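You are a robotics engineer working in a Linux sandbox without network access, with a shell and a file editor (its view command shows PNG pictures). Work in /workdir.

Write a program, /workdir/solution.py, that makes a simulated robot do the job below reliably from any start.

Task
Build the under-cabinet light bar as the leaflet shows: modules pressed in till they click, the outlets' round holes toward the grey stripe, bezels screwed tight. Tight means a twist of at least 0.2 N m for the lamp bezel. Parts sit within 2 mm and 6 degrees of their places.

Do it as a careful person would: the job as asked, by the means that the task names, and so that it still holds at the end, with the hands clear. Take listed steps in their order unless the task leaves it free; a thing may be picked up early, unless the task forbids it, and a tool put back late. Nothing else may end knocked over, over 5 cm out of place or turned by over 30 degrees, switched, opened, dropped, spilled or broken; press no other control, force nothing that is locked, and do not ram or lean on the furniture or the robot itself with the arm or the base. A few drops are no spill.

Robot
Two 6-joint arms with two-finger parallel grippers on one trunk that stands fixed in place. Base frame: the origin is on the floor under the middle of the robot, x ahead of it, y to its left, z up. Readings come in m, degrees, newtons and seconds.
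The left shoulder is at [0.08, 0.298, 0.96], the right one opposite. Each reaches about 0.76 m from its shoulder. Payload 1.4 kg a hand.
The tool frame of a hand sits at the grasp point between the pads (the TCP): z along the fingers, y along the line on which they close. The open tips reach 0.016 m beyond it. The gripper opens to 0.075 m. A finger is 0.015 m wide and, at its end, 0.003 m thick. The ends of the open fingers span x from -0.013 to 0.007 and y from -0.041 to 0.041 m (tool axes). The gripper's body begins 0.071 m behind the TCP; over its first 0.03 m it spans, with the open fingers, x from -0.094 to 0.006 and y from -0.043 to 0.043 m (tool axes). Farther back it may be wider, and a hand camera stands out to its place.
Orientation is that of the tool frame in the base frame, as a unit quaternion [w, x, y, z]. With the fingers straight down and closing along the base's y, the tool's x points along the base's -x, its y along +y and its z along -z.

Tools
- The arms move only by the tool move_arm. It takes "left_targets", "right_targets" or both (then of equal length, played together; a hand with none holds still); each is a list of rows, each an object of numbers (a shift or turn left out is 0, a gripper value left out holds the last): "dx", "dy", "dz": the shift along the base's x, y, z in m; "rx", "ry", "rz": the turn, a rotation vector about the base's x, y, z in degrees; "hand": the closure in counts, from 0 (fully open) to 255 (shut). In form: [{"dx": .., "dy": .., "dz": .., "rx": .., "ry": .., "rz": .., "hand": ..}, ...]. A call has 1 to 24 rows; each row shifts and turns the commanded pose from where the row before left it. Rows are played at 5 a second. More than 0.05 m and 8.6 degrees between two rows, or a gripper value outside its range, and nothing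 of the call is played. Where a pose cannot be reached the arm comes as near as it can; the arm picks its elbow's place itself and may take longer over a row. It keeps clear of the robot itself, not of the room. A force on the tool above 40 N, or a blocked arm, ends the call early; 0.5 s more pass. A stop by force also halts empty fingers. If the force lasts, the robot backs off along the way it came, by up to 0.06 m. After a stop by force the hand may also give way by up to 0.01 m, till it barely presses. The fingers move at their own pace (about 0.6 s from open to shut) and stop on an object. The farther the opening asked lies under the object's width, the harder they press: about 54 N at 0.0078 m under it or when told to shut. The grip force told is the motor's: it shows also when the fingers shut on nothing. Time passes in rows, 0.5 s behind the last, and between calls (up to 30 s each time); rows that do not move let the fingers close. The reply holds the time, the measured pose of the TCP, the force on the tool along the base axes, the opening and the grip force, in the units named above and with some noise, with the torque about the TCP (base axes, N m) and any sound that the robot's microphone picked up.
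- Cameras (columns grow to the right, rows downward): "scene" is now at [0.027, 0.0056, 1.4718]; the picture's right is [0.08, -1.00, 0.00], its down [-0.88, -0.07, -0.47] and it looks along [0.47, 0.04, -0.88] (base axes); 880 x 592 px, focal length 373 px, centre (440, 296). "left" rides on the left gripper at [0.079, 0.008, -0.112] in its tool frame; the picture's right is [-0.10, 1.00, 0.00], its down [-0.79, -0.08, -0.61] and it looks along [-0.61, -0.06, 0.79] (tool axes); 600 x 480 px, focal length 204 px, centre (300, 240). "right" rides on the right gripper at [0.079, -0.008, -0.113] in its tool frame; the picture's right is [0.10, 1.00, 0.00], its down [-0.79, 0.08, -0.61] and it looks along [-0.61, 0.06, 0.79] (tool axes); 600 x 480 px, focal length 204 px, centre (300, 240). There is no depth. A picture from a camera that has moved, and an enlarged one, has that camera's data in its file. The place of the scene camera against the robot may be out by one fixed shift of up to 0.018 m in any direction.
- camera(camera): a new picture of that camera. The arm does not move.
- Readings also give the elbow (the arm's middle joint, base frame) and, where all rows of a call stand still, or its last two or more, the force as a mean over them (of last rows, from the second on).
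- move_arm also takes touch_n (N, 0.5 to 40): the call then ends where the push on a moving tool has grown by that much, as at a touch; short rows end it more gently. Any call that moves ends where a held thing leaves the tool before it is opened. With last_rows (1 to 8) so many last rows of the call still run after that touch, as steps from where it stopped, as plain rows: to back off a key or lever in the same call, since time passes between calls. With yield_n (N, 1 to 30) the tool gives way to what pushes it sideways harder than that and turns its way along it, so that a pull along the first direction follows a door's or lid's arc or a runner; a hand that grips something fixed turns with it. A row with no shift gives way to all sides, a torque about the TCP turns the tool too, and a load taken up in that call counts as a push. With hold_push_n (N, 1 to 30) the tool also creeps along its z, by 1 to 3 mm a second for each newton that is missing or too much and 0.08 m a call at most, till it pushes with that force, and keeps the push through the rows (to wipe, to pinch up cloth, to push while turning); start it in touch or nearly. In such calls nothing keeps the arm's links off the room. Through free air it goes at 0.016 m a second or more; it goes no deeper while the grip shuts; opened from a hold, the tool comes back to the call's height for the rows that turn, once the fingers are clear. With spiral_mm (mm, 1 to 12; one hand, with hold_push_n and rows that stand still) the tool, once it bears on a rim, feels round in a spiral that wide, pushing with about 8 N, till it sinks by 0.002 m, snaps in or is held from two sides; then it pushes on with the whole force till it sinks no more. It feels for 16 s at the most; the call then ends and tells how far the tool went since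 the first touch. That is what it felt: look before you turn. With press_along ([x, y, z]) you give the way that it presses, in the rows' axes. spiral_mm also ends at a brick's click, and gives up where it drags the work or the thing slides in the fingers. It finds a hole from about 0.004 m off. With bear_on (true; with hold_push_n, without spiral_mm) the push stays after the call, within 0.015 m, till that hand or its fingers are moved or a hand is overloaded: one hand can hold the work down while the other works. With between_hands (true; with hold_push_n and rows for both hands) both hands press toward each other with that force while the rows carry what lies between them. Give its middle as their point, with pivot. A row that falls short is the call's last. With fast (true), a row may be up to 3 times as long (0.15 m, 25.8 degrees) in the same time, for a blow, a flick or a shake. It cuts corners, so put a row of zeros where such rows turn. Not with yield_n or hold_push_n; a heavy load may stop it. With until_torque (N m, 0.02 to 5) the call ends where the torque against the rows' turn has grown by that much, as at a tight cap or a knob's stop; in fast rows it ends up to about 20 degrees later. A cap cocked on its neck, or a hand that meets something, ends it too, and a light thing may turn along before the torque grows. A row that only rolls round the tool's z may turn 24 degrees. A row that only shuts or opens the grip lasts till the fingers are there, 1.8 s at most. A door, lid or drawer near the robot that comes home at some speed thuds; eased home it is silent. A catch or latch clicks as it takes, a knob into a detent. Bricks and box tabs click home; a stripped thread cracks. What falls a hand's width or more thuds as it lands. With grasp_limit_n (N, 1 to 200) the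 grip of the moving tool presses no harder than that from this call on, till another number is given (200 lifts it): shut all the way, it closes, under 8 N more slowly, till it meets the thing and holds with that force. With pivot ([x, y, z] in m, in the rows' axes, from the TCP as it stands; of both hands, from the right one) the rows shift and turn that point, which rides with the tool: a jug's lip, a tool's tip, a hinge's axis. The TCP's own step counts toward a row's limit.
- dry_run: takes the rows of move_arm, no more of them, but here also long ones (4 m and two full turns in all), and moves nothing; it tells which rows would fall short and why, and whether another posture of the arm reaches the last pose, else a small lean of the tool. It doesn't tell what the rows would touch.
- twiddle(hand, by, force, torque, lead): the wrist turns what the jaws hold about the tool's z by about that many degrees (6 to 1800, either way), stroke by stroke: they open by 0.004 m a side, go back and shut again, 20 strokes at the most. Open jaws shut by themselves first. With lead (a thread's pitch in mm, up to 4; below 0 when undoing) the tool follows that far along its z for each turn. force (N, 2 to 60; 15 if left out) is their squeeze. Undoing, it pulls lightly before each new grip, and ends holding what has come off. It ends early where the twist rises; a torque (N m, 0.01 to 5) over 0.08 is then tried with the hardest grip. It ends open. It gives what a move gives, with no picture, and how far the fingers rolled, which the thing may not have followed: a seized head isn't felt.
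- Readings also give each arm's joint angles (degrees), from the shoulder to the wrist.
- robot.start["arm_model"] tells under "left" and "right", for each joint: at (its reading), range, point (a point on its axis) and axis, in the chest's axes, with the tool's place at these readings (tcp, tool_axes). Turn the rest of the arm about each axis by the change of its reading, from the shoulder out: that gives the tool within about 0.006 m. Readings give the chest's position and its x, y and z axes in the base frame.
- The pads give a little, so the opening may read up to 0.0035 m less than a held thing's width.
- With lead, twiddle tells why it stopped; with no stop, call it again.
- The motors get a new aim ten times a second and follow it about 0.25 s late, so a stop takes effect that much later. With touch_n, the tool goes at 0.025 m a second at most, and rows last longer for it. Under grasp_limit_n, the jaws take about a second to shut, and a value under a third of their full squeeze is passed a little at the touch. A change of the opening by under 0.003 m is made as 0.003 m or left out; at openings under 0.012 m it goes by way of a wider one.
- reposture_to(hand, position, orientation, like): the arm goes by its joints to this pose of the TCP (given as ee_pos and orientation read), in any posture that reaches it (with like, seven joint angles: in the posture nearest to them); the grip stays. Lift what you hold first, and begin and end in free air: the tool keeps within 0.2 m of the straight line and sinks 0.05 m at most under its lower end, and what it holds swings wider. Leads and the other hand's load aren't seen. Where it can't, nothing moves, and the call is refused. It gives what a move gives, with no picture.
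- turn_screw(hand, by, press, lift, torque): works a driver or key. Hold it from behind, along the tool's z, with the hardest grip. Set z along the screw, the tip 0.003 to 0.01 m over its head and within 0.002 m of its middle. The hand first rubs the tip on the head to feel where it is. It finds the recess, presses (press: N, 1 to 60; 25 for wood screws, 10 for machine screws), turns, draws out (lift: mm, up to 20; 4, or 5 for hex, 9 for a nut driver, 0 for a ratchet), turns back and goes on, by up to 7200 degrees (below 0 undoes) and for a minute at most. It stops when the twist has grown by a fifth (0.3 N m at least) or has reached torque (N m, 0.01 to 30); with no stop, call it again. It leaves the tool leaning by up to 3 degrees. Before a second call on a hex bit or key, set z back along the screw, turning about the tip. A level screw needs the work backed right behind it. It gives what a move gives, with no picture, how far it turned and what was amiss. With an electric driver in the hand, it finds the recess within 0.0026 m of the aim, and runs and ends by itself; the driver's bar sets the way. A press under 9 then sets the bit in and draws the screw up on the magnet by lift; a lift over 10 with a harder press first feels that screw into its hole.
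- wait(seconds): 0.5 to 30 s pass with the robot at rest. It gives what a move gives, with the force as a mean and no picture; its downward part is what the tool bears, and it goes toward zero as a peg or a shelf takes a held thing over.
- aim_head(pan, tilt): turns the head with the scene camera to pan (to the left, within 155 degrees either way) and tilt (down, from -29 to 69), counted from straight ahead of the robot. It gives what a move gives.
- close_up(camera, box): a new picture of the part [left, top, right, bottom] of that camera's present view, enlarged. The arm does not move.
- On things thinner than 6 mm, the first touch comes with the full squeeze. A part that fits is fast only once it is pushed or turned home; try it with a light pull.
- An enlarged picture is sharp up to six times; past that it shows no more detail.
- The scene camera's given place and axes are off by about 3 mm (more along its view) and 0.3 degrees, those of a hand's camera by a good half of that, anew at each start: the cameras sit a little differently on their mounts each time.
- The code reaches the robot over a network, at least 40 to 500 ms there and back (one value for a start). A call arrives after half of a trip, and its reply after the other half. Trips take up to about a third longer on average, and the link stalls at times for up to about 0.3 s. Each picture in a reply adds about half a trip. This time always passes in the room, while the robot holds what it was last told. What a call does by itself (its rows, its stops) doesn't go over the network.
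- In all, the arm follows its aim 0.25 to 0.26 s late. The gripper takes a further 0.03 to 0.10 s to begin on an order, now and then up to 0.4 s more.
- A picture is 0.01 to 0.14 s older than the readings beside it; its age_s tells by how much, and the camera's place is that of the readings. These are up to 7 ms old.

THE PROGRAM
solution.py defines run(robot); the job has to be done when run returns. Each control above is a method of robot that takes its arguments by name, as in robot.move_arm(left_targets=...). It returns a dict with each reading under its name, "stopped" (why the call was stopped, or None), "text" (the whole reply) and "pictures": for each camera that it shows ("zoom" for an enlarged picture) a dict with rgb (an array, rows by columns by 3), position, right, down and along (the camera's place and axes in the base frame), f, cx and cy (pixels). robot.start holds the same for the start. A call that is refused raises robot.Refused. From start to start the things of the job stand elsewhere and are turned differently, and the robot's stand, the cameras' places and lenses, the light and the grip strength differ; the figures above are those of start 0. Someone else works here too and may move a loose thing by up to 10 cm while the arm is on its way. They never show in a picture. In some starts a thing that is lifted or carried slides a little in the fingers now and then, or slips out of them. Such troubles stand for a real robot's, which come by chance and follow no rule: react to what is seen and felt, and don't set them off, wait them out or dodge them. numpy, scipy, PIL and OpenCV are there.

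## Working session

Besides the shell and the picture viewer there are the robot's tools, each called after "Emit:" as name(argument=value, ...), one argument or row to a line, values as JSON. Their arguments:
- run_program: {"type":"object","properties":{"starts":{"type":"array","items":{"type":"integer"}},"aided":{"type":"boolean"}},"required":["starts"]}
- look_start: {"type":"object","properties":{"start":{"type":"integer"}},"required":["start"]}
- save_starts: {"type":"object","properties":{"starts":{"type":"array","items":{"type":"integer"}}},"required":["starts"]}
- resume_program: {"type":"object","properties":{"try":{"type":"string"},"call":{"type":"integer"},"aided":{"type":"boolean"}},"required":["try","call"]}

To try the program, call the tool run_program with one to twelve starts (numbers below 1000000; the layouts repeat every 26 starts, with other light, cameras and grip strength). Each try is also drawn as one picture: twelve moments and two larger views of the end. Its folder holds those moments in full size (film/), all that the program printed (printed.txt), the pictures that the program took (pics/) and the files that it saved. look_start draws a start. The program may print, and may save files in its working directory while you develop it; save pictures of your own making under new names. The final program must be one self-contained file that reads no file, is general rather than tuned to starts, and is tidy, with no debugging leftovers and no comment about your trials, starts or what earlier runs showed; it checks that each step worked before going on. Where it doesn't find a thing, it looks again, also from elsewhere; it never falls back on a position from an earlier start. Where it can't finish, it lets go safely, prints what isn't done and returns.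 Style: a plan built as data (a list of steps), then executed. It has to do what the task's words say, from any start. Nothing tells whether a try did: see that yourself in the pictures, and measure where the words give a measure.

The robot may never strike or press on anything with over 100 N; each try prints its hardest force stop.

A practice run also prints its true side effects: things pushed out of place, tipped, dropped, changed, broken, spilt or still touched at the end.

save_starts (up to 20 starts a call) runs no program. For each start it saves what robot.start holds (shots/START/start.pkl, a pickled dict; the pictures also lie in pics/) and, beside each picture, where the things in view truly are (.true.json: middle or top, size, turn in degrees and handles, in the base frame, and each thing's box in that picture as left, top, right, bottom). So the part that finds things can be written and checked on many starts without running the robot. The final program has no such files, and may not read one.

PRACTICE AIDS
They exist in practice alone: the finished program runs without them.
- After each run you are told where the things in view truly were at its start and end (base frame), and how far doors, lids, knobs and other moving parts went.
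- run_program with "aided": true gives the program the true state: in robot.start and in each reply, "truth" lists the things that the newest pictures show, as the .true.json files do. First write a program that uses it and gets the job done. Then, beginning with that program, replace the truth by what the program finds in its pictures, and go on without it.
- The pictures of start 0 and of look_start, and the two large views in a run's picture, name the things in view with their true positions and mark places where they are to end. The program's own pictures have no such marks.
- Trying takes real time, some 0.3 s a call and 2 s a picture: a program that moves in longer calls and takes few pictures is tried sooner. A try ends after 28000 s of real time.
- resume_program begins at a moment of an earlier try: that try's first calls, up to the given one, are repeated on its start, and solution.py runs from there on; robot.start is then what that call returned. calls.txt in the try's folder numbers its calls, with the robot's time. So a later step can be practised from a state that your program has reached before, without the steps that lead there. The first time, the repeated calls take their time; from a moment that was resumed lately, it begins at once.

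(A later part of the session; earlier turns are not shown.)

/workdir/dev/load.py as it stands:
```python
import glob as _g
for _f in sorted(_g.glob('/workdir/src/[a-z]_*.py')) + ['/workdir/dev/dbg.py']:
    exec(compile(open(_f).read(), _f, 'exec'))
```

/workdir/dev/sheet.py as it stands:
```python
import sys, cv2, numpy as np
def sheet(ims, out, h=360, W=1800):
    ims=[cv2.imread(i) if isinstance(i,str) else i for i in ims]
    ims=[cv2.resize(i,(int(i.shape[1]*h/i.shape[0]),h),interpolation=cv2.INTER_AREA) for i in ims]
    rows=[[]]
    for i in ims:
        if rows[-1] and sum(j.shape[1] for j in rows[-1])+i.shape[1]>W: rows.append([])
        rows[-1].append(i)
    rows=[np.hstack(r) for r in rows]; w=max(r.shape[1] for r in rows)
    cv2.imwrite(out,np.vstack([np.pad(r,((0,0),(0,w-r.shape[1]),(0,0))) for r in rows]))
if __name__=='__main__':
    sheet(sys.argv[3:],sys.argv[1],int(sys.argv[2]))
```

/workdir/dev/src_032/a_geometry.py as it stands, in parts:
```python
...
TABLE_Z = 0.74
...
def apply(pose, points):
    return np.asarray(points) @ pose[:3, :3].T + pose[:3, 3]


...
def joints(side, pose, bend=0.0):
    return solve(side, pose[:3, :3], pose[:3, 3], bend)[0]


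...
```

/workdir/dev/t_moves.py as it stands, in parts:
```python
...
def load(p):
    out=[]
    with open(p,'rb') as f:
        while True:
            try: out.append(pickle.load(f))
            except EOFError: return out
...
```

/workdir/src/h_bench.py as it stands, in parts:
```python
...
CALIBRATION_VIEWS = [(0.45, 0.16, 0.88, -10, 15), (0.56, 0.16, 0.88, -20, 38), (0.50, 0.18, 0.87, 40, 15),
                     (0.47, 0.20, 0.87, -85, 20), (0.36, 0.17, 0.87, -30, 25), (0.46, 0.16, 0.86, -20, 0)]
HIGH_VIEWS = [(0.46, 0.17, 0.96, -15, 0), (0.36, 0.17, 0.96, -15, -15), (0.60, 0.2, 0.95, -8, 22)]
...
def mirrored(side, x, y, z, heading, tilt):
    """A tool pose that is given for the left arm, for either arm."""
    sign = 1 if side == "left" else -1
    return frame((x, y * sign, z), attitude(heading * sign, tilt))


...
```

View /tmp/s.png

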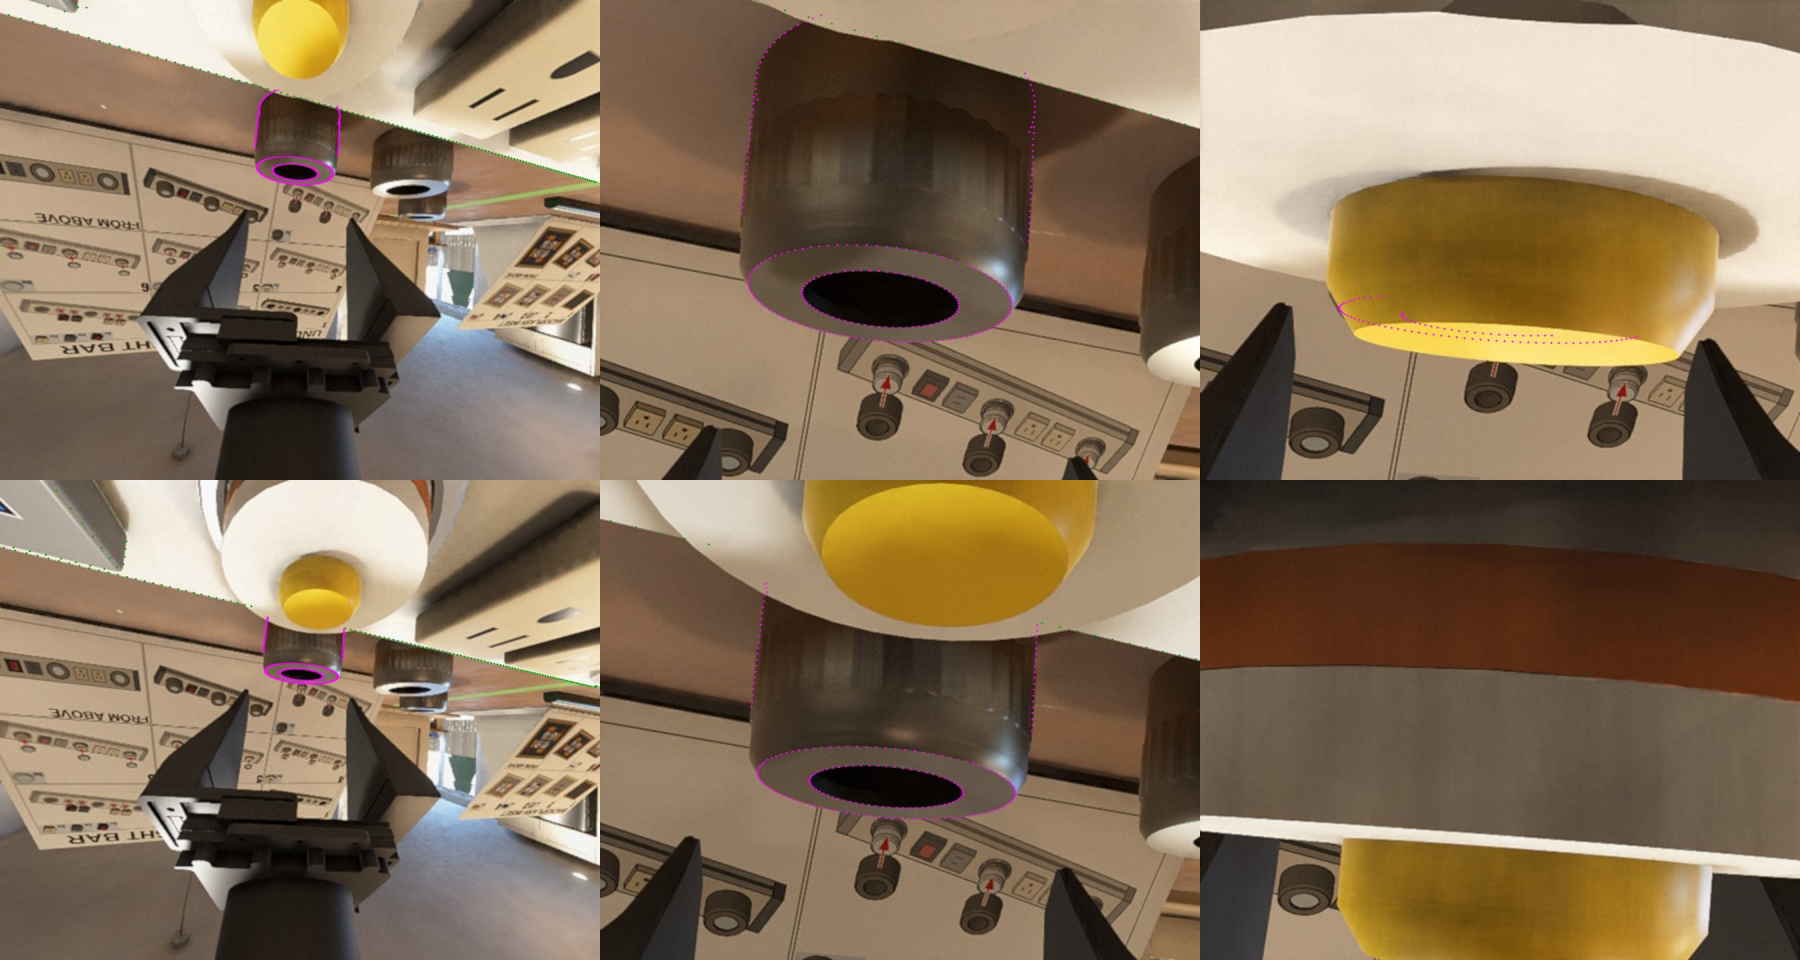

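```bash
cd /workdir; sed -n '/^ 140 =====/,/^ 169/p' runs/034_start11/out.txt | cut -c1-170; python - <<'EOF'
import cv2,glob,numpy as np
a=cv2.imread('runs/034_start11/fits/0168_survey.jpg'); b=cv2.imread('runs/034_start11/fits/0030_survey.jpg')
cv2.imwrite('/tmp/s.png',np.hstack([cv2.resize(x[540:860,720:1140],None,fx=2,fy=2,interpolation=cv2.INTER_CUBIC) for x in (b,a)]))
EOF
sed -n '/^ 875 =====/,/^ 960/p' runs/034_start8/out.txt | cut -c1-170;  python dev/sheet.py /tmp/s2.png 400 runs/034_start8/fits/088[1-4]_look.jpg runs/034_start8/fits/092[4-9]_look.jpg; sed -n '/^ 2[2-4][0-9] /p' runs/034_start8/out.txt | cut -c1-170
```

```text
 140 ===== first outlet
 140 choose outlet [342.2 -82.8 105. ] left [  0.6  56.  180.   24.    0. ]
 149   look 0.87 [ 2.6  2.3 -0.   0.   0.   1.7] bar 0.86 [524.7 -27.9   0.3]
 149   sighted outlet [ 2.6  2.3 -0.   0.   0.   1.7] facing 0.91
 149   settle [ 3.2  5.7 17.2]
 150   settle [-0.7  2.5  2.6]
 152   look 0.85 [ 2.6  2.4 -0.   0.   0.   1.7]
 152   settle [-2.5  2.8 -0.5]
 153   shut 33.8
 155   look 0.83 [-0.2  0.7  0.1  0.3  0.2  0.9]
 155   mount cost 0.5 held [ 2.1  0.6 -0.3  0.1  0.1  1. ]
 156   ** stopped in row 6 (left hand): the held thing left the tool; the commanded pose is now the measured one
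first outlet: the left arm was stopped: stopped in row 6 (left hand): the held thing left the tool; the commanded pose is now the measured one
 156 CKPT t1 t=220
 157 LOST outlet [339.5 -75.7 805.5   0.1  -0.1 108.3]
 168 head: bar 0.89 0.89 [525.6 -29.1  -0.1] [525.6 -29.   -0.1]
 168 survey 15 outlet(639,37) usb(706,-396) switch(367,-362) lamp(249,219) lamp(425,27) lamp(385,127) reflector(438,-116) reflector(363,-217) reflector(317,38) lens(267,-
 169   ** left hand out of reach, approached as far as the arm can: row 12 (row 12: joint 4 at its end (1 is at the shoulder); short by 0.012 m and 2.0 degrees)
 875 ===== middle bezel
 875 choose bezel [765.8 335.2   0. ] left [11.4 72.   0.  57.   0. ]
 881   look 0.85 [-1.6  1.3  0.   0.   0.   0. ] bar 0.00 [577.1  31.2   1.6]
 881   sighted bezel [-1.6  1.3  0.   0.   0.   0. ] facing 1.00
 881   settle [ 4.8  0.  19. ]
 882   settle [ 0.5 -0.8  1.1]
 884   look 0.38 [-1.6  1.3  0.   0.   0.   0. ]
middle bezel: the bezel isn't between the fingers
 884 CKPT t2 t=1234
 897 head: bar 0.86 0.86 [576.2  31.2   1.5] [576.2  31.2   1.5]
 897 survey 2 bezel(688,-39) bezel(764,335)
 897 ===== middle bezel
 897 choose bezel [764.8 335.2   0. ] left [11.3 72.   0.  57.   0. ]
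 902   look 0.89 [-1.2  2.4  0.   0.   0.   0. ] bar 0.00 [576.2  31.2   1.5]
 902   sighted bezel [-1.2  2.4  0.   0.   0.   0. ] facing 1.00
 902   settle [ 2.3 -3.3 18.8]
 903   settle [1.9 1.1 5.4]
 904   settle [1.4 2.5 4.1]
 906   look 0.34 [-1.2  2.4  0.   0.   0.   0. ]
middle bezel: the bezel isn't between the fingers
 906 CKPT t3 t=1271
 919 head: bar 0.86 0.86 [576.2  31.2   1.5] [576.2  31.2   1.5]
 919 survey 2 bezel(688,-39) bezel(764,335)
 919 ===== middle bezel
 919 choose bezel [764.9 335.2   0. ] left [11.3 72.   0.  57.   0. ]
 924   look 0.84 [-1.2  2.7  0.   0.   0.   0. ] bar 0.00 [576.2  31.1   1.5]
 924   sighted bezel [-1.2  2.7  0.   0.   0.   0. ] facing 1.00
 924   settle [ 0.9 -4.1 15.5]
 925   settle [1.8 4.2 3.5]
 926   settle [1.2 3.7 1.7]
 927   settle [-1.2  3.  -2.1]
 929   look 0.65 [-1.  2.  0.  0.  0.  0.]
 929   settle [-0.6  4.1  0.5]
 930   settle [2.5 2.8 3.8]
 931   settle [1.8 2.3 2.4]
 932   settle [-0.2 -1.1 -1.8]
 933   shut 56.3
 935   look 0.66 [ 1.9  2.3  2.   2.5 -1.6  0.1]
 935   mount cost 1005.8 held [ 3.4 -0.6  1.   1.4  1.7 -2.1]
 940   look 0.85 [ 5.1  1.6  2.1  2.7 -1.5  0.2]
 944   set down [-1.6 -2.   1.4 -0.2  0.3 -0.3]
 945 choose bezel [349.5  57.5 -40.3] left [ 1.2 72.   0.  30.   0. ]
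 950   look 0.86 [0.9 1.  0.1 0.  0.  0. ] bar 0.72 [575.9  31.4   1.6]
 950   sighted bezel [0.9 1.  0.1 0.  0.  0. ] facing 1.00
 950   settle [-0.5  1.5 12.7]
 951   settle [-0.2  0.4 -0.1]
 953   look 0.92 [0.9 0.9 0.1 0.  0.  0. ]
 953   settle [ 1.1 -0.1  0.2]
 954   shut 55.7
 956   look 0.94 [ 0.5  0.2  0.1  0.3 -0.  -0. ]
 956   mount cost 1.1 held [-0.5  0.   0.3  0.2 -0.4 -0.2]
 961   look 0.88 [ 0.6  0.2  0.1  0.3 -0.  -0. ] bar 0.91 [575.7  31.7   1.7]
 962   look 0.70 [0.8 0.5 0.5 0.1 0.2 0. ]
 962   beneath lens 0.70 yellow 0.03 [0.8 0.5 0.5 0.1 0.2 0. ]
 965   look 0.84 [ 0.5  0.2  0.1  0.3 -0.  -0. ] bar 0.89 [576.1  31.9   1.7]
 965   settle [-1.8 -1.7  5.4]
 966   settle [-1.9 -1.4 -5.3]
 968   settle [-0.4  0.7 -0.8]
 973   look 0.91 [ 0.2  0.1 -0.6  0.1  0.2 -0. ] bar 0.92 [575.4  31.9   1.6]
 973   on? [-0.8  0.8  6.8  0.   0.1  0.2]
 975   stroke 18.941994291534037 -77.05800570846597 39
 979   turned 95 0.75 [575.2  31.7   1.6] gap 56.6 [0.02, 0.08, 0.1] [ 0.7 -2.2  4.9]
 985   turned 190 0.74 [575.1  31.6   1.6] gap 56.3 [0.07, -0.01, 0.13] [ 0.4 -1.   1.2]
 991   turned 285 0.72 [575.   31.7   1.7] gap 55.7 [0.01, -0.06, 0.15] [ 0.4 -1.3  0.7]
 997   turned 380 0.74 [574.9  31.7   1.6] gap 55.4 [0.05, 0.15, 0.12] [ 0.5 -0.7  0.4]
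1003   turned 476 0.71 [574.9  31.8   1.6] gap 56.0 [-0.03, 0.04, 0.11] [ 0.4 -1.3 -0.9]
1009   turned 571 0.72 [575.   31.7   1.6] gap 56.3 [0.04, 0.05, 0.16] [-0.1  0.9 -1.6]
1015   turned 666 0.70 [574.7  31.9   1.6] gap 56.6 [0.09, 0.04, 0.1] [ 1.  -1.5 -0.8]
1021   turned 761 0.72 [574.6  31.9   1.6] gap 56.6 [0.12, -0.01, 0.12] [ 0.4 -0.6 -1.4]
1027   turned 855 0.72 [574.6  32.    1.6] gap 56.3 [0.09, 0.08, 0.16] [ 0.2  0.3 -1. ]
1033   turned 951 0.72 [574.5  31.9   1.6] gap 55.4 [0.09, 0.12, 0.12] [ 0.7 -1.1 -1.5]
1039   turned 1046 0.72 [574.4  32.1   1.6] gap 55.7 [-0.05, 0.08, 0.12] [ 0.6 -0.6 -1.5]
1045   ** stopped in row 8 (left hand): the torque grew by the amount asked; the commanded pose is now the measured one
1045   turned 1088 0.72 [574.7  32.1   1.5] gap 55.4 [0.08, -0.04, -0.17] [-4.2 -3.4 -0.4]
1051   ** stopped in row 5 (left hand): the torque grew by the amount asked; the commanded pose is now the measured one
1051   turned 1104 0.72 [574.6  32.2   1.5] gap 55.2 [0.11, -0.09, -0.12] [-7.  -6.2 -1.9]
1056   look 0.74 [-0.8 -0.4  0.6 -0.1  0.1  0. ] bar 0.84 [574.9  32.7   1.9]
1056   sits [-0.8 -0.4  0.6 -0.1  0.1  0. ]
1056 CKPT 17 t=1537
1056 ===== right bezel
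1056 choose bezel [688.7 -39.8   0. ] right [14.6 72.  10.  51.   0. ]
1066   look 0.83 [-0.7  0.1  0.2  0.   0.   0. ] bar 0.91 [574.5  32.1   1.6]
1066   sighted bezel [-0.7  0.1  0.2  0.   0.   0. ] facing 1.00
1066   settle [ 0.7 -1.2 17.3]
1067   settle [-0.7 -1.8 -3.4]
1069   look 0.93 [-0.7  0.   0.2  0.   0.   0. ]
1069   settle [ 0.7 -0.9  1.1]
1070   shut 55.2
1072   look 0.88 [ 2.1  0.5 -0.1 -0.1 -0.  -0. ]
1072   mount cost 1004.8 held [-0.4 -0.2 -0.7 -0.  -0.5  0.1]
1076   look 0.93 [ 2.3  0.5 -0.1 -0.1  0.  -0. ]
1080   set down [-0.6  0.1 -0.2 -0.1  0.7  0.3]
1081 choose bezel [351.5 -58.2  30.3] right [ 0.4 72.  10.  24.   0. ]
1086   look 0.89 [ 1.9 -1.2  0.1  0.   0.   0. ] bar 0.80 [574.5  32.1   1.5]
1086   sighted bezel [ 1.9 -1.2  0.1  0.   0.   0. ] facing 1.00
1086   settle [-3.   0.1 14.2]
1087   settle [-0.5  1.4  0.7]
1089   look 0.89 [ 1.9 -1.2  0.1  0.   0.   0. ]
1089   settle [ 0.3  0.6 -1.3]
1090   shut 55.7
1092   look 0.92 [-0.4 -0.1 -0.3 -0.2 -0.   0. ]
1092   mount cost 0.5 held [ 0.4 -0.1  1.6 -0.2 -0.2  0. ]
1097   look 0.87 [-0.3 -0.2 -0.3 -0.3 -0.1 -0. ] bar 0.89 [575.   32.5   1.5]
1098   look 0.79 [ 0.4 -0.5  0.6 -0.2  0.1  0. ]
1098   beneath lens 0.79 yellow 0.05 [ 0.4 -0.5  0.6 -0.2  0.1  0. ]
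1101   look 0.83 [-0.4 -0.1 -0.3 -0.3 -0.1 -0. ] bar 0.89 [575.1  32.6   1.5]
1101   settle [ 0.5  0.4 16.2]
1102   settle [0.5 0.2 1. ]
1107   look 0.83 [-0.3 -0.1 -0.3 -0.2 -0.  -0. ] bar 0.87 [574.9  33.    1.6]
1107   on? [-1.1 -0.4  6.3  0.   0.1  0.1]
1109   stroke 69.595116193753 -32.404883806247 27
1113   turned 101 0.77 [575.6  33.    1.5] gap 56.6 [0.19, -0.05, 0.09] [-0.1 -1.1  0.8]
1119   turned 203 0.76 [575.4  32.8   1.5] gap 55.4 [-0.02, 0.08, 0.09] [ 0.5 -1.3 -0.7]
1125   turned 304 0.77 [575.2  32.7   1.4] gap 56.6 [0.07, -0.01, 0.1] [ 1.2 -1.7  0.1]
1131   turned 405 0.72 [575.2  32.7   1.3] gap 56.0 [-0.07, 0.07, 0.1] [ 1.8 -1.9 -0.3]
1137   turned 506 0.76 [575.1  32.7   1.3] gap 56.3 [-0.02, 0.0, 0.1] [ 0.7 -1.4 -0. ]
1143   turned 607 0.73 [575.   32.8   1.3] gap 56.6 [-0.02, 0.1, 0.11] [ 0.2 -1.3 -1.7]
1149   turned 708 0.72 [574.8  32.7   1.3] gap 55.4 [0.07, 0.06, 0.1] [ 0.2 -1.  -1. ]
1155   turned 809 0.72 [574.7  32.7   1.3] gap 56.3 [0.02, 0.04, 0.12] [ 1.1 -1.6 -0.7]
1161   turned 910 0.73 [574.7  32.8   1.3] gap 56.6 [0.13, 0.0, 0.1] [ 0.3 -1.1 -0.9]
1167   turned 1012 0.71 [574.7  32.9   1.2] gap 55.4 [0.05, 0.04, 0.1] [ 0.7 -2.  -1.3]
1173   ** stopped in row 11 (right hand): the torque grew by the amount asked; the commanded pose is now the measured one
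1173   turned 1069 0.74 [574.6  32.8   1.2] gap 56.6 [0.03, 0.04, -0.24] [ 1.3 -3.3  0.4]
1179   ** stopped in row 5 (right hand): the torque grew by the amount asked; the commanded pose is now the measured one
1179   turned 1083 0.70 [574.5  32.8   1.2] gap 54.9 [-0.02, -0.07, -0.3] [ 2.7 -3.2 -0.9]
1184   look 0.77 [-0.7 -0.9  0.7 -0.  -0.2  0. ] bar 0.85 [573.9  32.4   1.2]
1184   sits [-0.7 -0.9  0.7 -0.  -0.2  0. ]
1184 CKPT 18 t=1763
1189 FINISHED
 221   look 0.62 [ 0.3  0.3  2.6 -0.   2.7 -0.1] bar 0.90 [577.1  28.9   1.2]
 221   sits [ 0.3  0.3  2.6 -0.   2.7 -0.1]
 225   look 0.44 [-0.2  0.2  2.2  0.1  2.8 -0.2] bar 0.90 [577.3  30.4   1.2]
 225   settle [-1.7 -5.  12.2]
 226   settle [ 0.7 -1.3  1.4]
 230   tips on [180  21] [-2.  -0.3 -1.1]
 231   press 8 [ 0.  0. -8.] [-4.0, 1.4, 8.7] [-2.6  0.1 -2.5] 1
 232   press 12 [  0.   0. -12.] [0.3, -1.3, 13.1] [-3.1  0.  -3.6] 1
 233   press 16 [  0.   0. -16.] [3.7, -1.1, 17.6] [-3.6  0.1 -4.7] 1
 234   press 19 [  0.   0. -19.] [-3.3, 1.1, 18.6] [-5.1 -0.1 -6.2] 1
 235   press 22 [  1.1  -0.3 -22. ] [-3.5, 1.3, 21.0] [-5.2  0.2 -6.6] 1
 236   press 25 [  3.6  -1.1 -25. ] [-4.4, 1.5, 25.1] [-4.1 -0.4 -7.2] 1
 237   press 28 [  6.7  -2.1 -28. ] [-7.3, 1.9, 28.5] [-3.4 -0.1 -8.6] 1
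 238   press 31 [  8.9  -2.8 -31. ] [-4.9, 1.9, 28.6] [ -5.2   0.9 -13.1] 1
 239   ** stopped in row 1 (left hand): the arm was blocked (hand on something outside); the commanded pose is now the measured one
 240 CKPT 3 t=317
 240 ===== second outlet
 240 choose outlet [307.4 -46.8  27.4] left [  4.9  56.  180.   30.    0. ]
 247   look 0.77 [-4.5  1.2  0.   0.   0.   0.2] bar 0.00 [577.3  30.4   1.2]
 247   sighted outlet [-4.5  1.2  0.   0.   0.   0.2] facing 0.72
 247   settle [-5.1 -1.3 12.2]
 248   settle [0.3 1.2 0.4]
```

View /tmp/s.png

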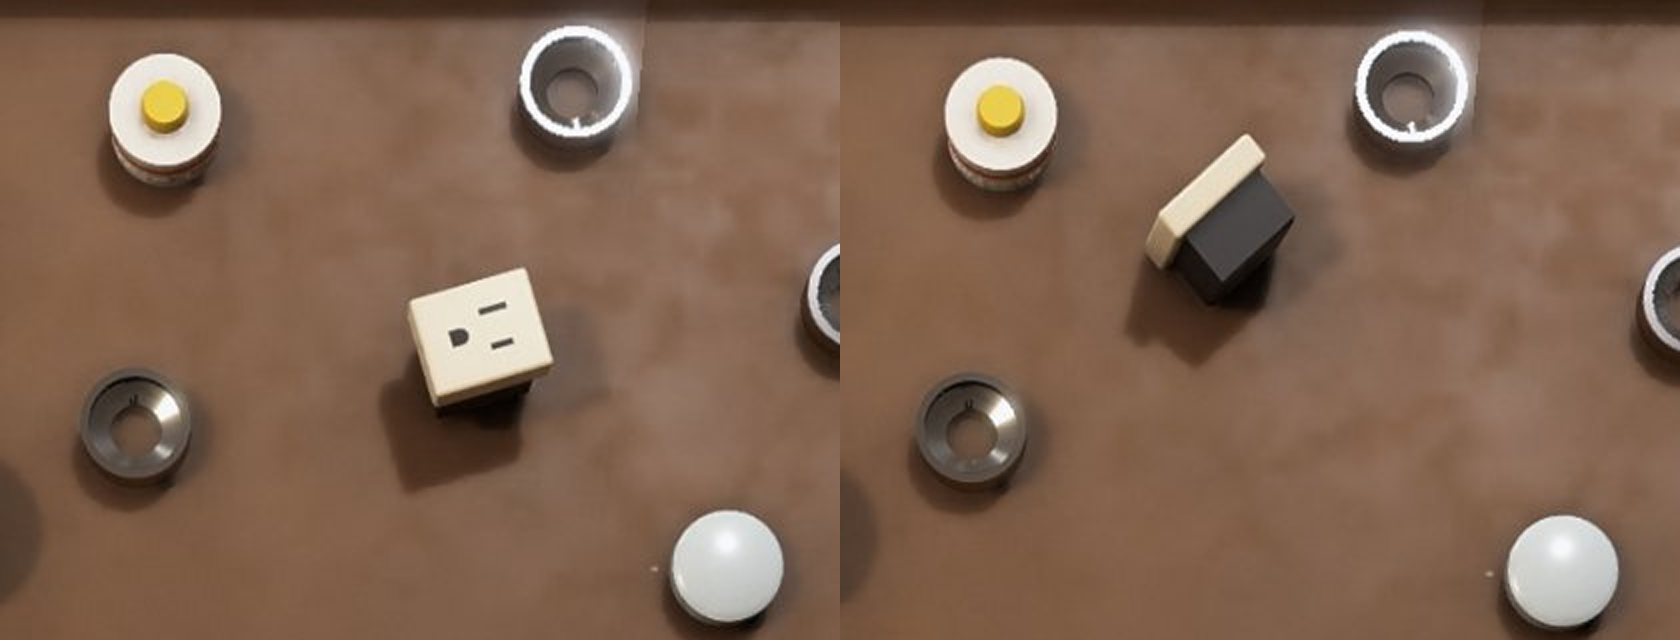

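View /tmp/s2.png

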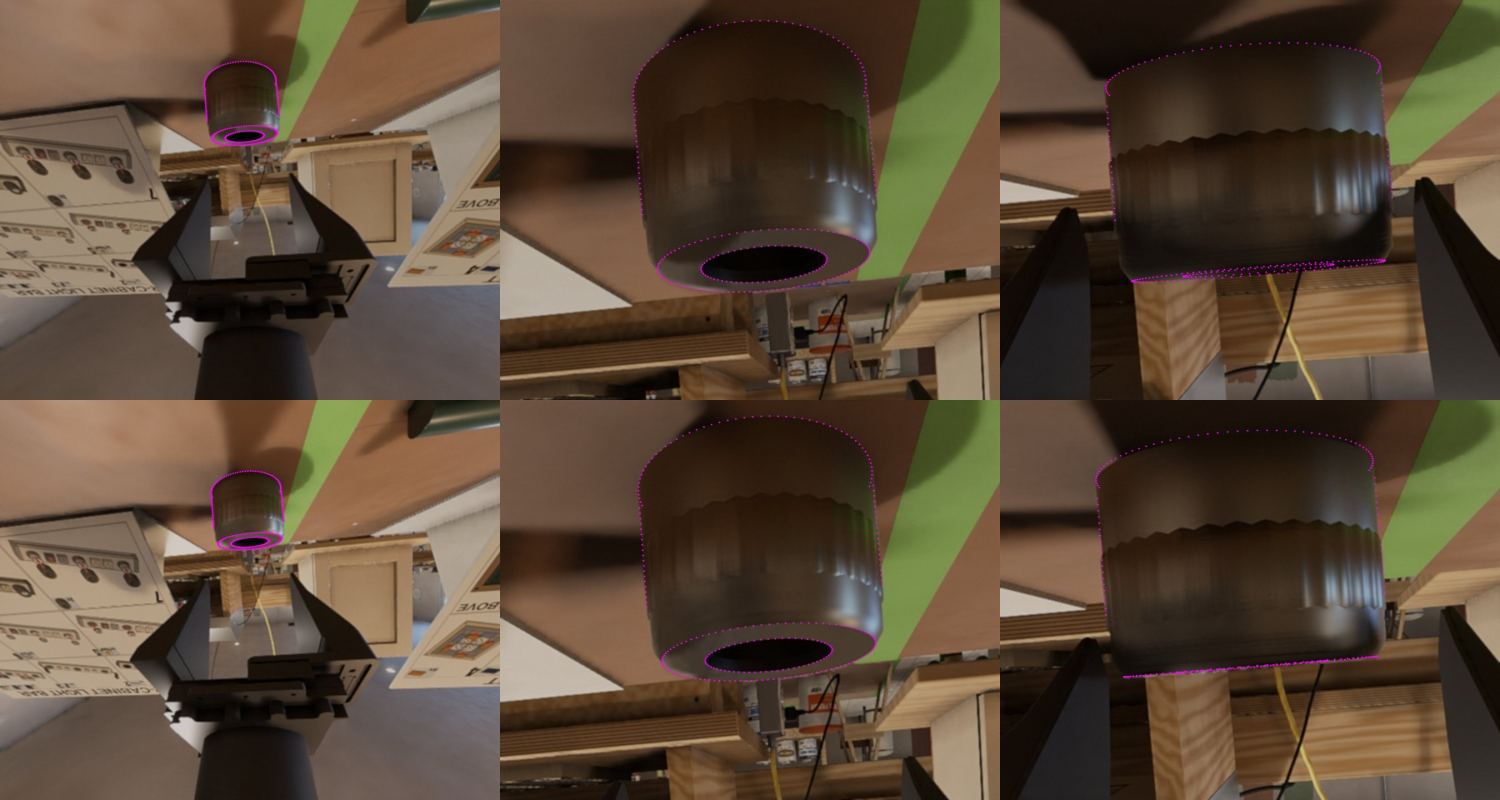

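```bash
cd /workdir
cp -r src dev/src_034; python - <<'EOF'
exec(open('/workdir/dev/load.py').read())
for v in HIGH_VIEWS+CALIBRATION_VIEWS+[(0.50,0.17,0.94,-15,12),(0.40,0.17,0.92,-15,5),(0.42,0.2,0.90,-15,0),(0.60,0.2,0.93,-8,30),(0.52,0.2,0.95,-15,18),(0.44,0.2,0.94,-15,12)]:
    p=mirrored('left',*v); cam=np.array([0.079,0.008,-0.112]); view=np.array([-0.61,-0.06,0.79]); e=apply(p,cam); d=p[:3,:3]@view
    print(v,joints('left',p),'eye',e*1000,'axis hits',(e+d*(TABLE_Z-e[2])/d[2])*1000)
EOF
cat dev/t_plan.py; cat dev/exp.py | head -40
```

```text
(0.46, 0.17, 0.96, -15, 0) [-17.7  50.1  23.6 106.3  -0.   -2.7] eye [ 385.8  198.2 1072. ] axis hits [626.9 107.5 740. ]
(0.36, 0.17, 0.96, -15, -15) [-21.7  37.   50.8 107.1   1.7  -6.5] eye [ 316.4  190.  1088.6] axis hits [451.2 130.3 740. ]
(0.6, 0.2, 0.95, -8, 22) [-10.6  64.5   0.   93.6  -1.   -2.4] eye [ 487.   224.  1024.3] axis hits [963.5 122.8 740. ]
(0.45, 0.16, 0.88, -10, 15) [-19.8  29.8  75.2  60.2  -2.5  -9.4] eye [347.7 186.2 967.7] axis hits [637.9 112.1 740. ]
(0.56, 0.16, 0.88, -20, 38) [-15.   34.1  75.   33.1   3.1   4. ] eye [439.4 212.4 919.6] axis hits [1085.4  -69.2  740. ]
(0.5, 0.18, 0.87, 40, 15) [-15.3  41.8  57.7  71.8 -12.3 -54.4] eye [414.2 118.4 957.7] axis hits [646.8 285.5 740. ]
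(0.47, 0.2, 0.87, -85, 20) [-11.7  33.6  71.4  69.1  19.1  72.3] eye [468.2 312.8 948.2] axis hits [473.5 -17.  740. ]
(0.36, 0.17, 0.87, -30, 25) [-22.8   4.8 112.7  37.6   3.1   6.6] eye [261.  236.4 938.1] axis hits [580.1  22.2 740. ]
(0.46, 0.16, 0.86, -20, 0) [-19.4  48.6  49.3  82.2  -0.    0.6] eye [388.5 194.5 972. ] axis hits [550.8 116.7 740. ]
(0.5, 0.17, 0.94, -15, 12) [-16.4  43.5  39.   85.5  -0.3  -1.4] eye [ 404.9  203.8 1033.1] axis hits [731.4  88.1 740. ]
(0.4, 0.17, 0.92, -15, 5) [-20.5  26.3  71.4  77.4  -0.5  -5.5] eye [ 316.6  200.6 1024.7] axis hits [564.1 110.2 740. ]
(0.42, 0.2, 0.9, -15, 0) [-15.5  34.2  64.5  81.3  -0.   -0.5] eye [ 345.8  228.2 1012. ] axis hits [543.3 153.9 740. ]
(0.6, 0.2, 0.93, -8, 30) [-10.7  48.   36.7  65.3  -1.4  -2.4] eye [477.9 225.2 987.5] axis hits [1069.3  102.6  740. ]
(0.52, 0.2, 0.95, -15, 18) [-12.2  39.5  44.1  78.5   0.9   2.7] eye [ 416.1  236.1 1032.1] axis hits [821.2  95.3 740. ]
(0.44, 0.2, 0.94, -15, 12) [-14.7  25.6  67.5  74.9   0.1   0.2] eye [ 344.9  233.8 1033.1] axis hits [671.4 118.1 740. ]
exec(open('/workdir/dev/load.py').read())
import sys
PLAN = make_plan()
rooms = pickle.load(open('/workdir/dev/rooms.pkl', 'rb')); rng = np.random.default_rng(int(sys.argv[1]))
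for s, (bar, P, cl, leaf) in enumerate(rooms):
    t = time.time(); cl = cl.astype(np.float32); parts = [Part(k, p) for k, p in P]; built = BAR; msg = []
    if int(sys.argv[1]):
        for p in parts: p.pose = p.pose @ upright(0, 0, 0, rng.uniform(0, 360))
    for step in PLAN:
        def room(but): return Room(cl, [(built, bar), (LEAFLET, leaf)] + [(SHAPES[o.kind], o.pose) for o in parts if o is not but])
        for hop in range(4):
            opts = []
            for p in parts:
                if p.kind == step.kind:
                    r = room(p); on = direct_costs(r, step, bar); g = choose_grasp(r, p.kind, p.pose, on); opts.append((g.cost - 6 * p.pose[1, 3], id(p), p, g, r, on))
            _, _, p, g, r, on = min(opts)
            if g.cost >= NOWHERE: msg.append('%s:FAIL r%.0f' % (p.kind, 1000 * min(norm(p.pose[:2, 3] - ARM_BASE[a][:2]) for a in SIDES))); break
            sk = skew_of(p.kind, g.heading); gp = grasp_pose(p.kind, g.heading - sk, g.tilt)
            mc = mount_costs(r, g.side, step, bar, np.array([upright(0, 0, 0, a) @ gp for a in np.arange(SYMMETRY[p.kind]) * 360 / SYMMETRY[p.kind]])).min()
            tag = '%s%s%d' % (p.kind[:3], g.side[0].upper(), g.tilt) + ('[s%d b%d]' % (sk, g.bank) if sk or g.bank else '') + ('(%.0f)' % g.cost if g.cost > 11 else '')
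            if mc < DETOUR + (g.tilt / 30) ** 2 + 0.01 and not (sk or g.bank): msg.append(tag + ('m%.0f' % mc if mc > 4 else '')); break
            c, place = choose_spot(r, bar, g.side, p.kind, inverse(gp), on); msg.append(tag + '>' + ('%.0f' % c if c > 6 else ''))
            if place is None: break
            p.pose = place
        parts.remove(p); built = built.joined(SHAPES[step.kind], step.seat)
    print(s, '%.0fs' % (time.time() - t), *msg)
import sys; sys.path.insert(0, '/workdir/dev'); import fit0
TIP = np.array([7, 0, 15.5]) * MM
VIEWS = [(0.45, 0.16, 0.88, -10, 15), (0.56, 0.16, 0.88, -20, 38), (0.50, 0.18, 0.87, 40, 15), (0.47, 0.20, 0.87, -85, 20), (0.36, 0.17, 0.87, -30, 25), (0.46, 0.16, 0.86, -20, 0)]
HIGH = dict(lamp=20.7, reflector=11, lens=12, bezel=39, outlet=32, usb=32, switch=35, cover=30)
class Exp:
    def __init__(self, robot):
        self.robot = robot; self.tracker = Tracker(); self.arms = {s: Arm(robot, self.tracker, s) for s in SIDES}
    def begin(self):
        L, R = self.arms.values(); tr = self.tracker
        self.robot.aim_head(pan=4, tilt=56)
        move_both(L, R, L.sweep(PARK_JOINTS['left']), R.sweep(PARK_JOINTS['right']))
        r = self.robot.camera(camera='scene'); sc = r['pictures']['scene']; self.truth = r.get('truth')
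        tr.state[BAR_STATE] = fit0.find_housing({k: np.array(v) for k, v in sc.items()}) * [1000, 1000, 1]
        tr.fit([Picture('scene', sc)], 'bar')
        for k, (x, y, z, head, tilt) in enumerate(VIEWS):
            move_both(L, R, *[A.sweep(A.wanted(frame((x, y * s, z), attitude(head * s, tilt)))) for A, s in ((L, 1), (R, -1))], rest=3)
            for A in (L, R):
                p = A.picture(); q = tr.fit([p], 'bar', 25 if k < 3 else 8, np.arange(-6, 7, 2) if k < 2 else (0,)); print('%.2f' % q, end=' ')
        print(tr.state[BAR_STATE])
        move_both(L, R, L.sweep(PARK_JOINTS['left']), R.sweep(PARK_JOINTS['right']))
    def look(self, A, tag, radius=0.04, span=6, bar=True, whole=True):
        tr = self.tracker; pics = [A.picture()] if whole else []
        probe = Picture.__new__(Picture); probe.camera = A.side; probe.hand = (A.q, A.lag, A.gap)
        pics.append(A.picture(apply(tr.seen(probe, 'part'), [0, 0, 0.008]), radius))
        spans = {'bar': 0, 'part': span} if bar else {'part': span}
        q = {'bar': tr.fit(pics, 'bar', 8 * whole)} if bar else {}; q['part'] = tr.fit(pics[-1:], 'part', span, least=0.4); dump(tr, pics, spans, tag)
        pickle.dump([(p.camera, p.rgb, p.f, p.centre, p.read, p.hand, tr.seen(p, 'part'), tr.seen(p, 'bar'), tr.seen(p, 'hand')) for p in pics], open('fits/%03d_%s.pkl' % (_count[0], tag), 'wb'))
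        print('  look', tag, {k: round(float(v), 2) for k, v in q.items()}, 'part', tr.state[PART_STATE], 'bar', tr.state[BAR_STATE])
        return q
    def travel(self, A, pose, high=0.86):
        here = A.pose(); path = A.line(raised(here, high - here[2, 3])) if here[2, 3] < high - 0.01 else [A.q]
        top = raised(pose, max(0, high - pose[2, 3]))
        path += A.sweep(A.wanted(top), path[-1]) + A.line(pose, top, 15 * MM)
        A.follow(path, rest=3)
    def pick(self, A, kind, x, y, yaw, head, tilt, height, force=200, opening=None):
        tr = self.tracker; R = attitude(head, tilt)
        def grasp():
            c = tr.part()[:3, 3]; h = head
            if kind in ('outlet', 'usb', 'switch', 'cover'): h = head + wrap(yaw_of(tr.part()) - head, 90)
            R = attitude(h, tilt)
```

```bash
cd /workdir && wc -l src/* && ls dev runs | head -120
```

```text
   165 src/a_geometry.py
   264 src/b_shapes.py
   101 src/c_vision.py
   217 src/d_tracker.py
   214 src/e_arm.py
   249 src/f_survey.py
   257 src/g_planner.py
   184 src/h_bench.py
   227 src/i_handler.py
   347 src/j_fitter.py
   155 src/k_main.py
  2380 total
dev:
__pycache__
brief.sh
build.py
calib.py
dbg.py
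exp.py
fit0.py
layouts.pkl
lib.py
load.py
replay.py
rooms.pkl
sheet.py
show.sh
src_032
src_034
stats.py
sub.py
t_count.py
t_findbar.py
t_gather.py
t_moves.py
t_plan.py
t_reach.py
t_refit.py
t_rooms.py
t_stripe.py
t_survey.py

runs:
002_start0
003_start3
004_start0
005_start0
005_start1
005_start10
005_start11
005_start2
005_start3
005_start4
005_start5
005_start6
005_start7
005_start8
005_start9
006_start0
007_start0
007_start11
007_start8
008_start0
009_start0
009_start1
009_start2
010_start0
011_start0
012_start0
013_start0
014_start0
015_start0
016_start0
017_start0
018_start0
019_start0
020_start0
021_start0
022_start0
023_start0
024_start0
025_start0
026_start0
026_start1
026_start2
026_start7
027_start0
028_start0
028_start1
028_start2
028_start7
029_start7
030_start0
030_start2
030_start3
030_start7
031_start3
031_start7
032_start1
032_start4
032_start5
032_start9
033_start5
034_start10
034_start11
034_start6
034_start8
```

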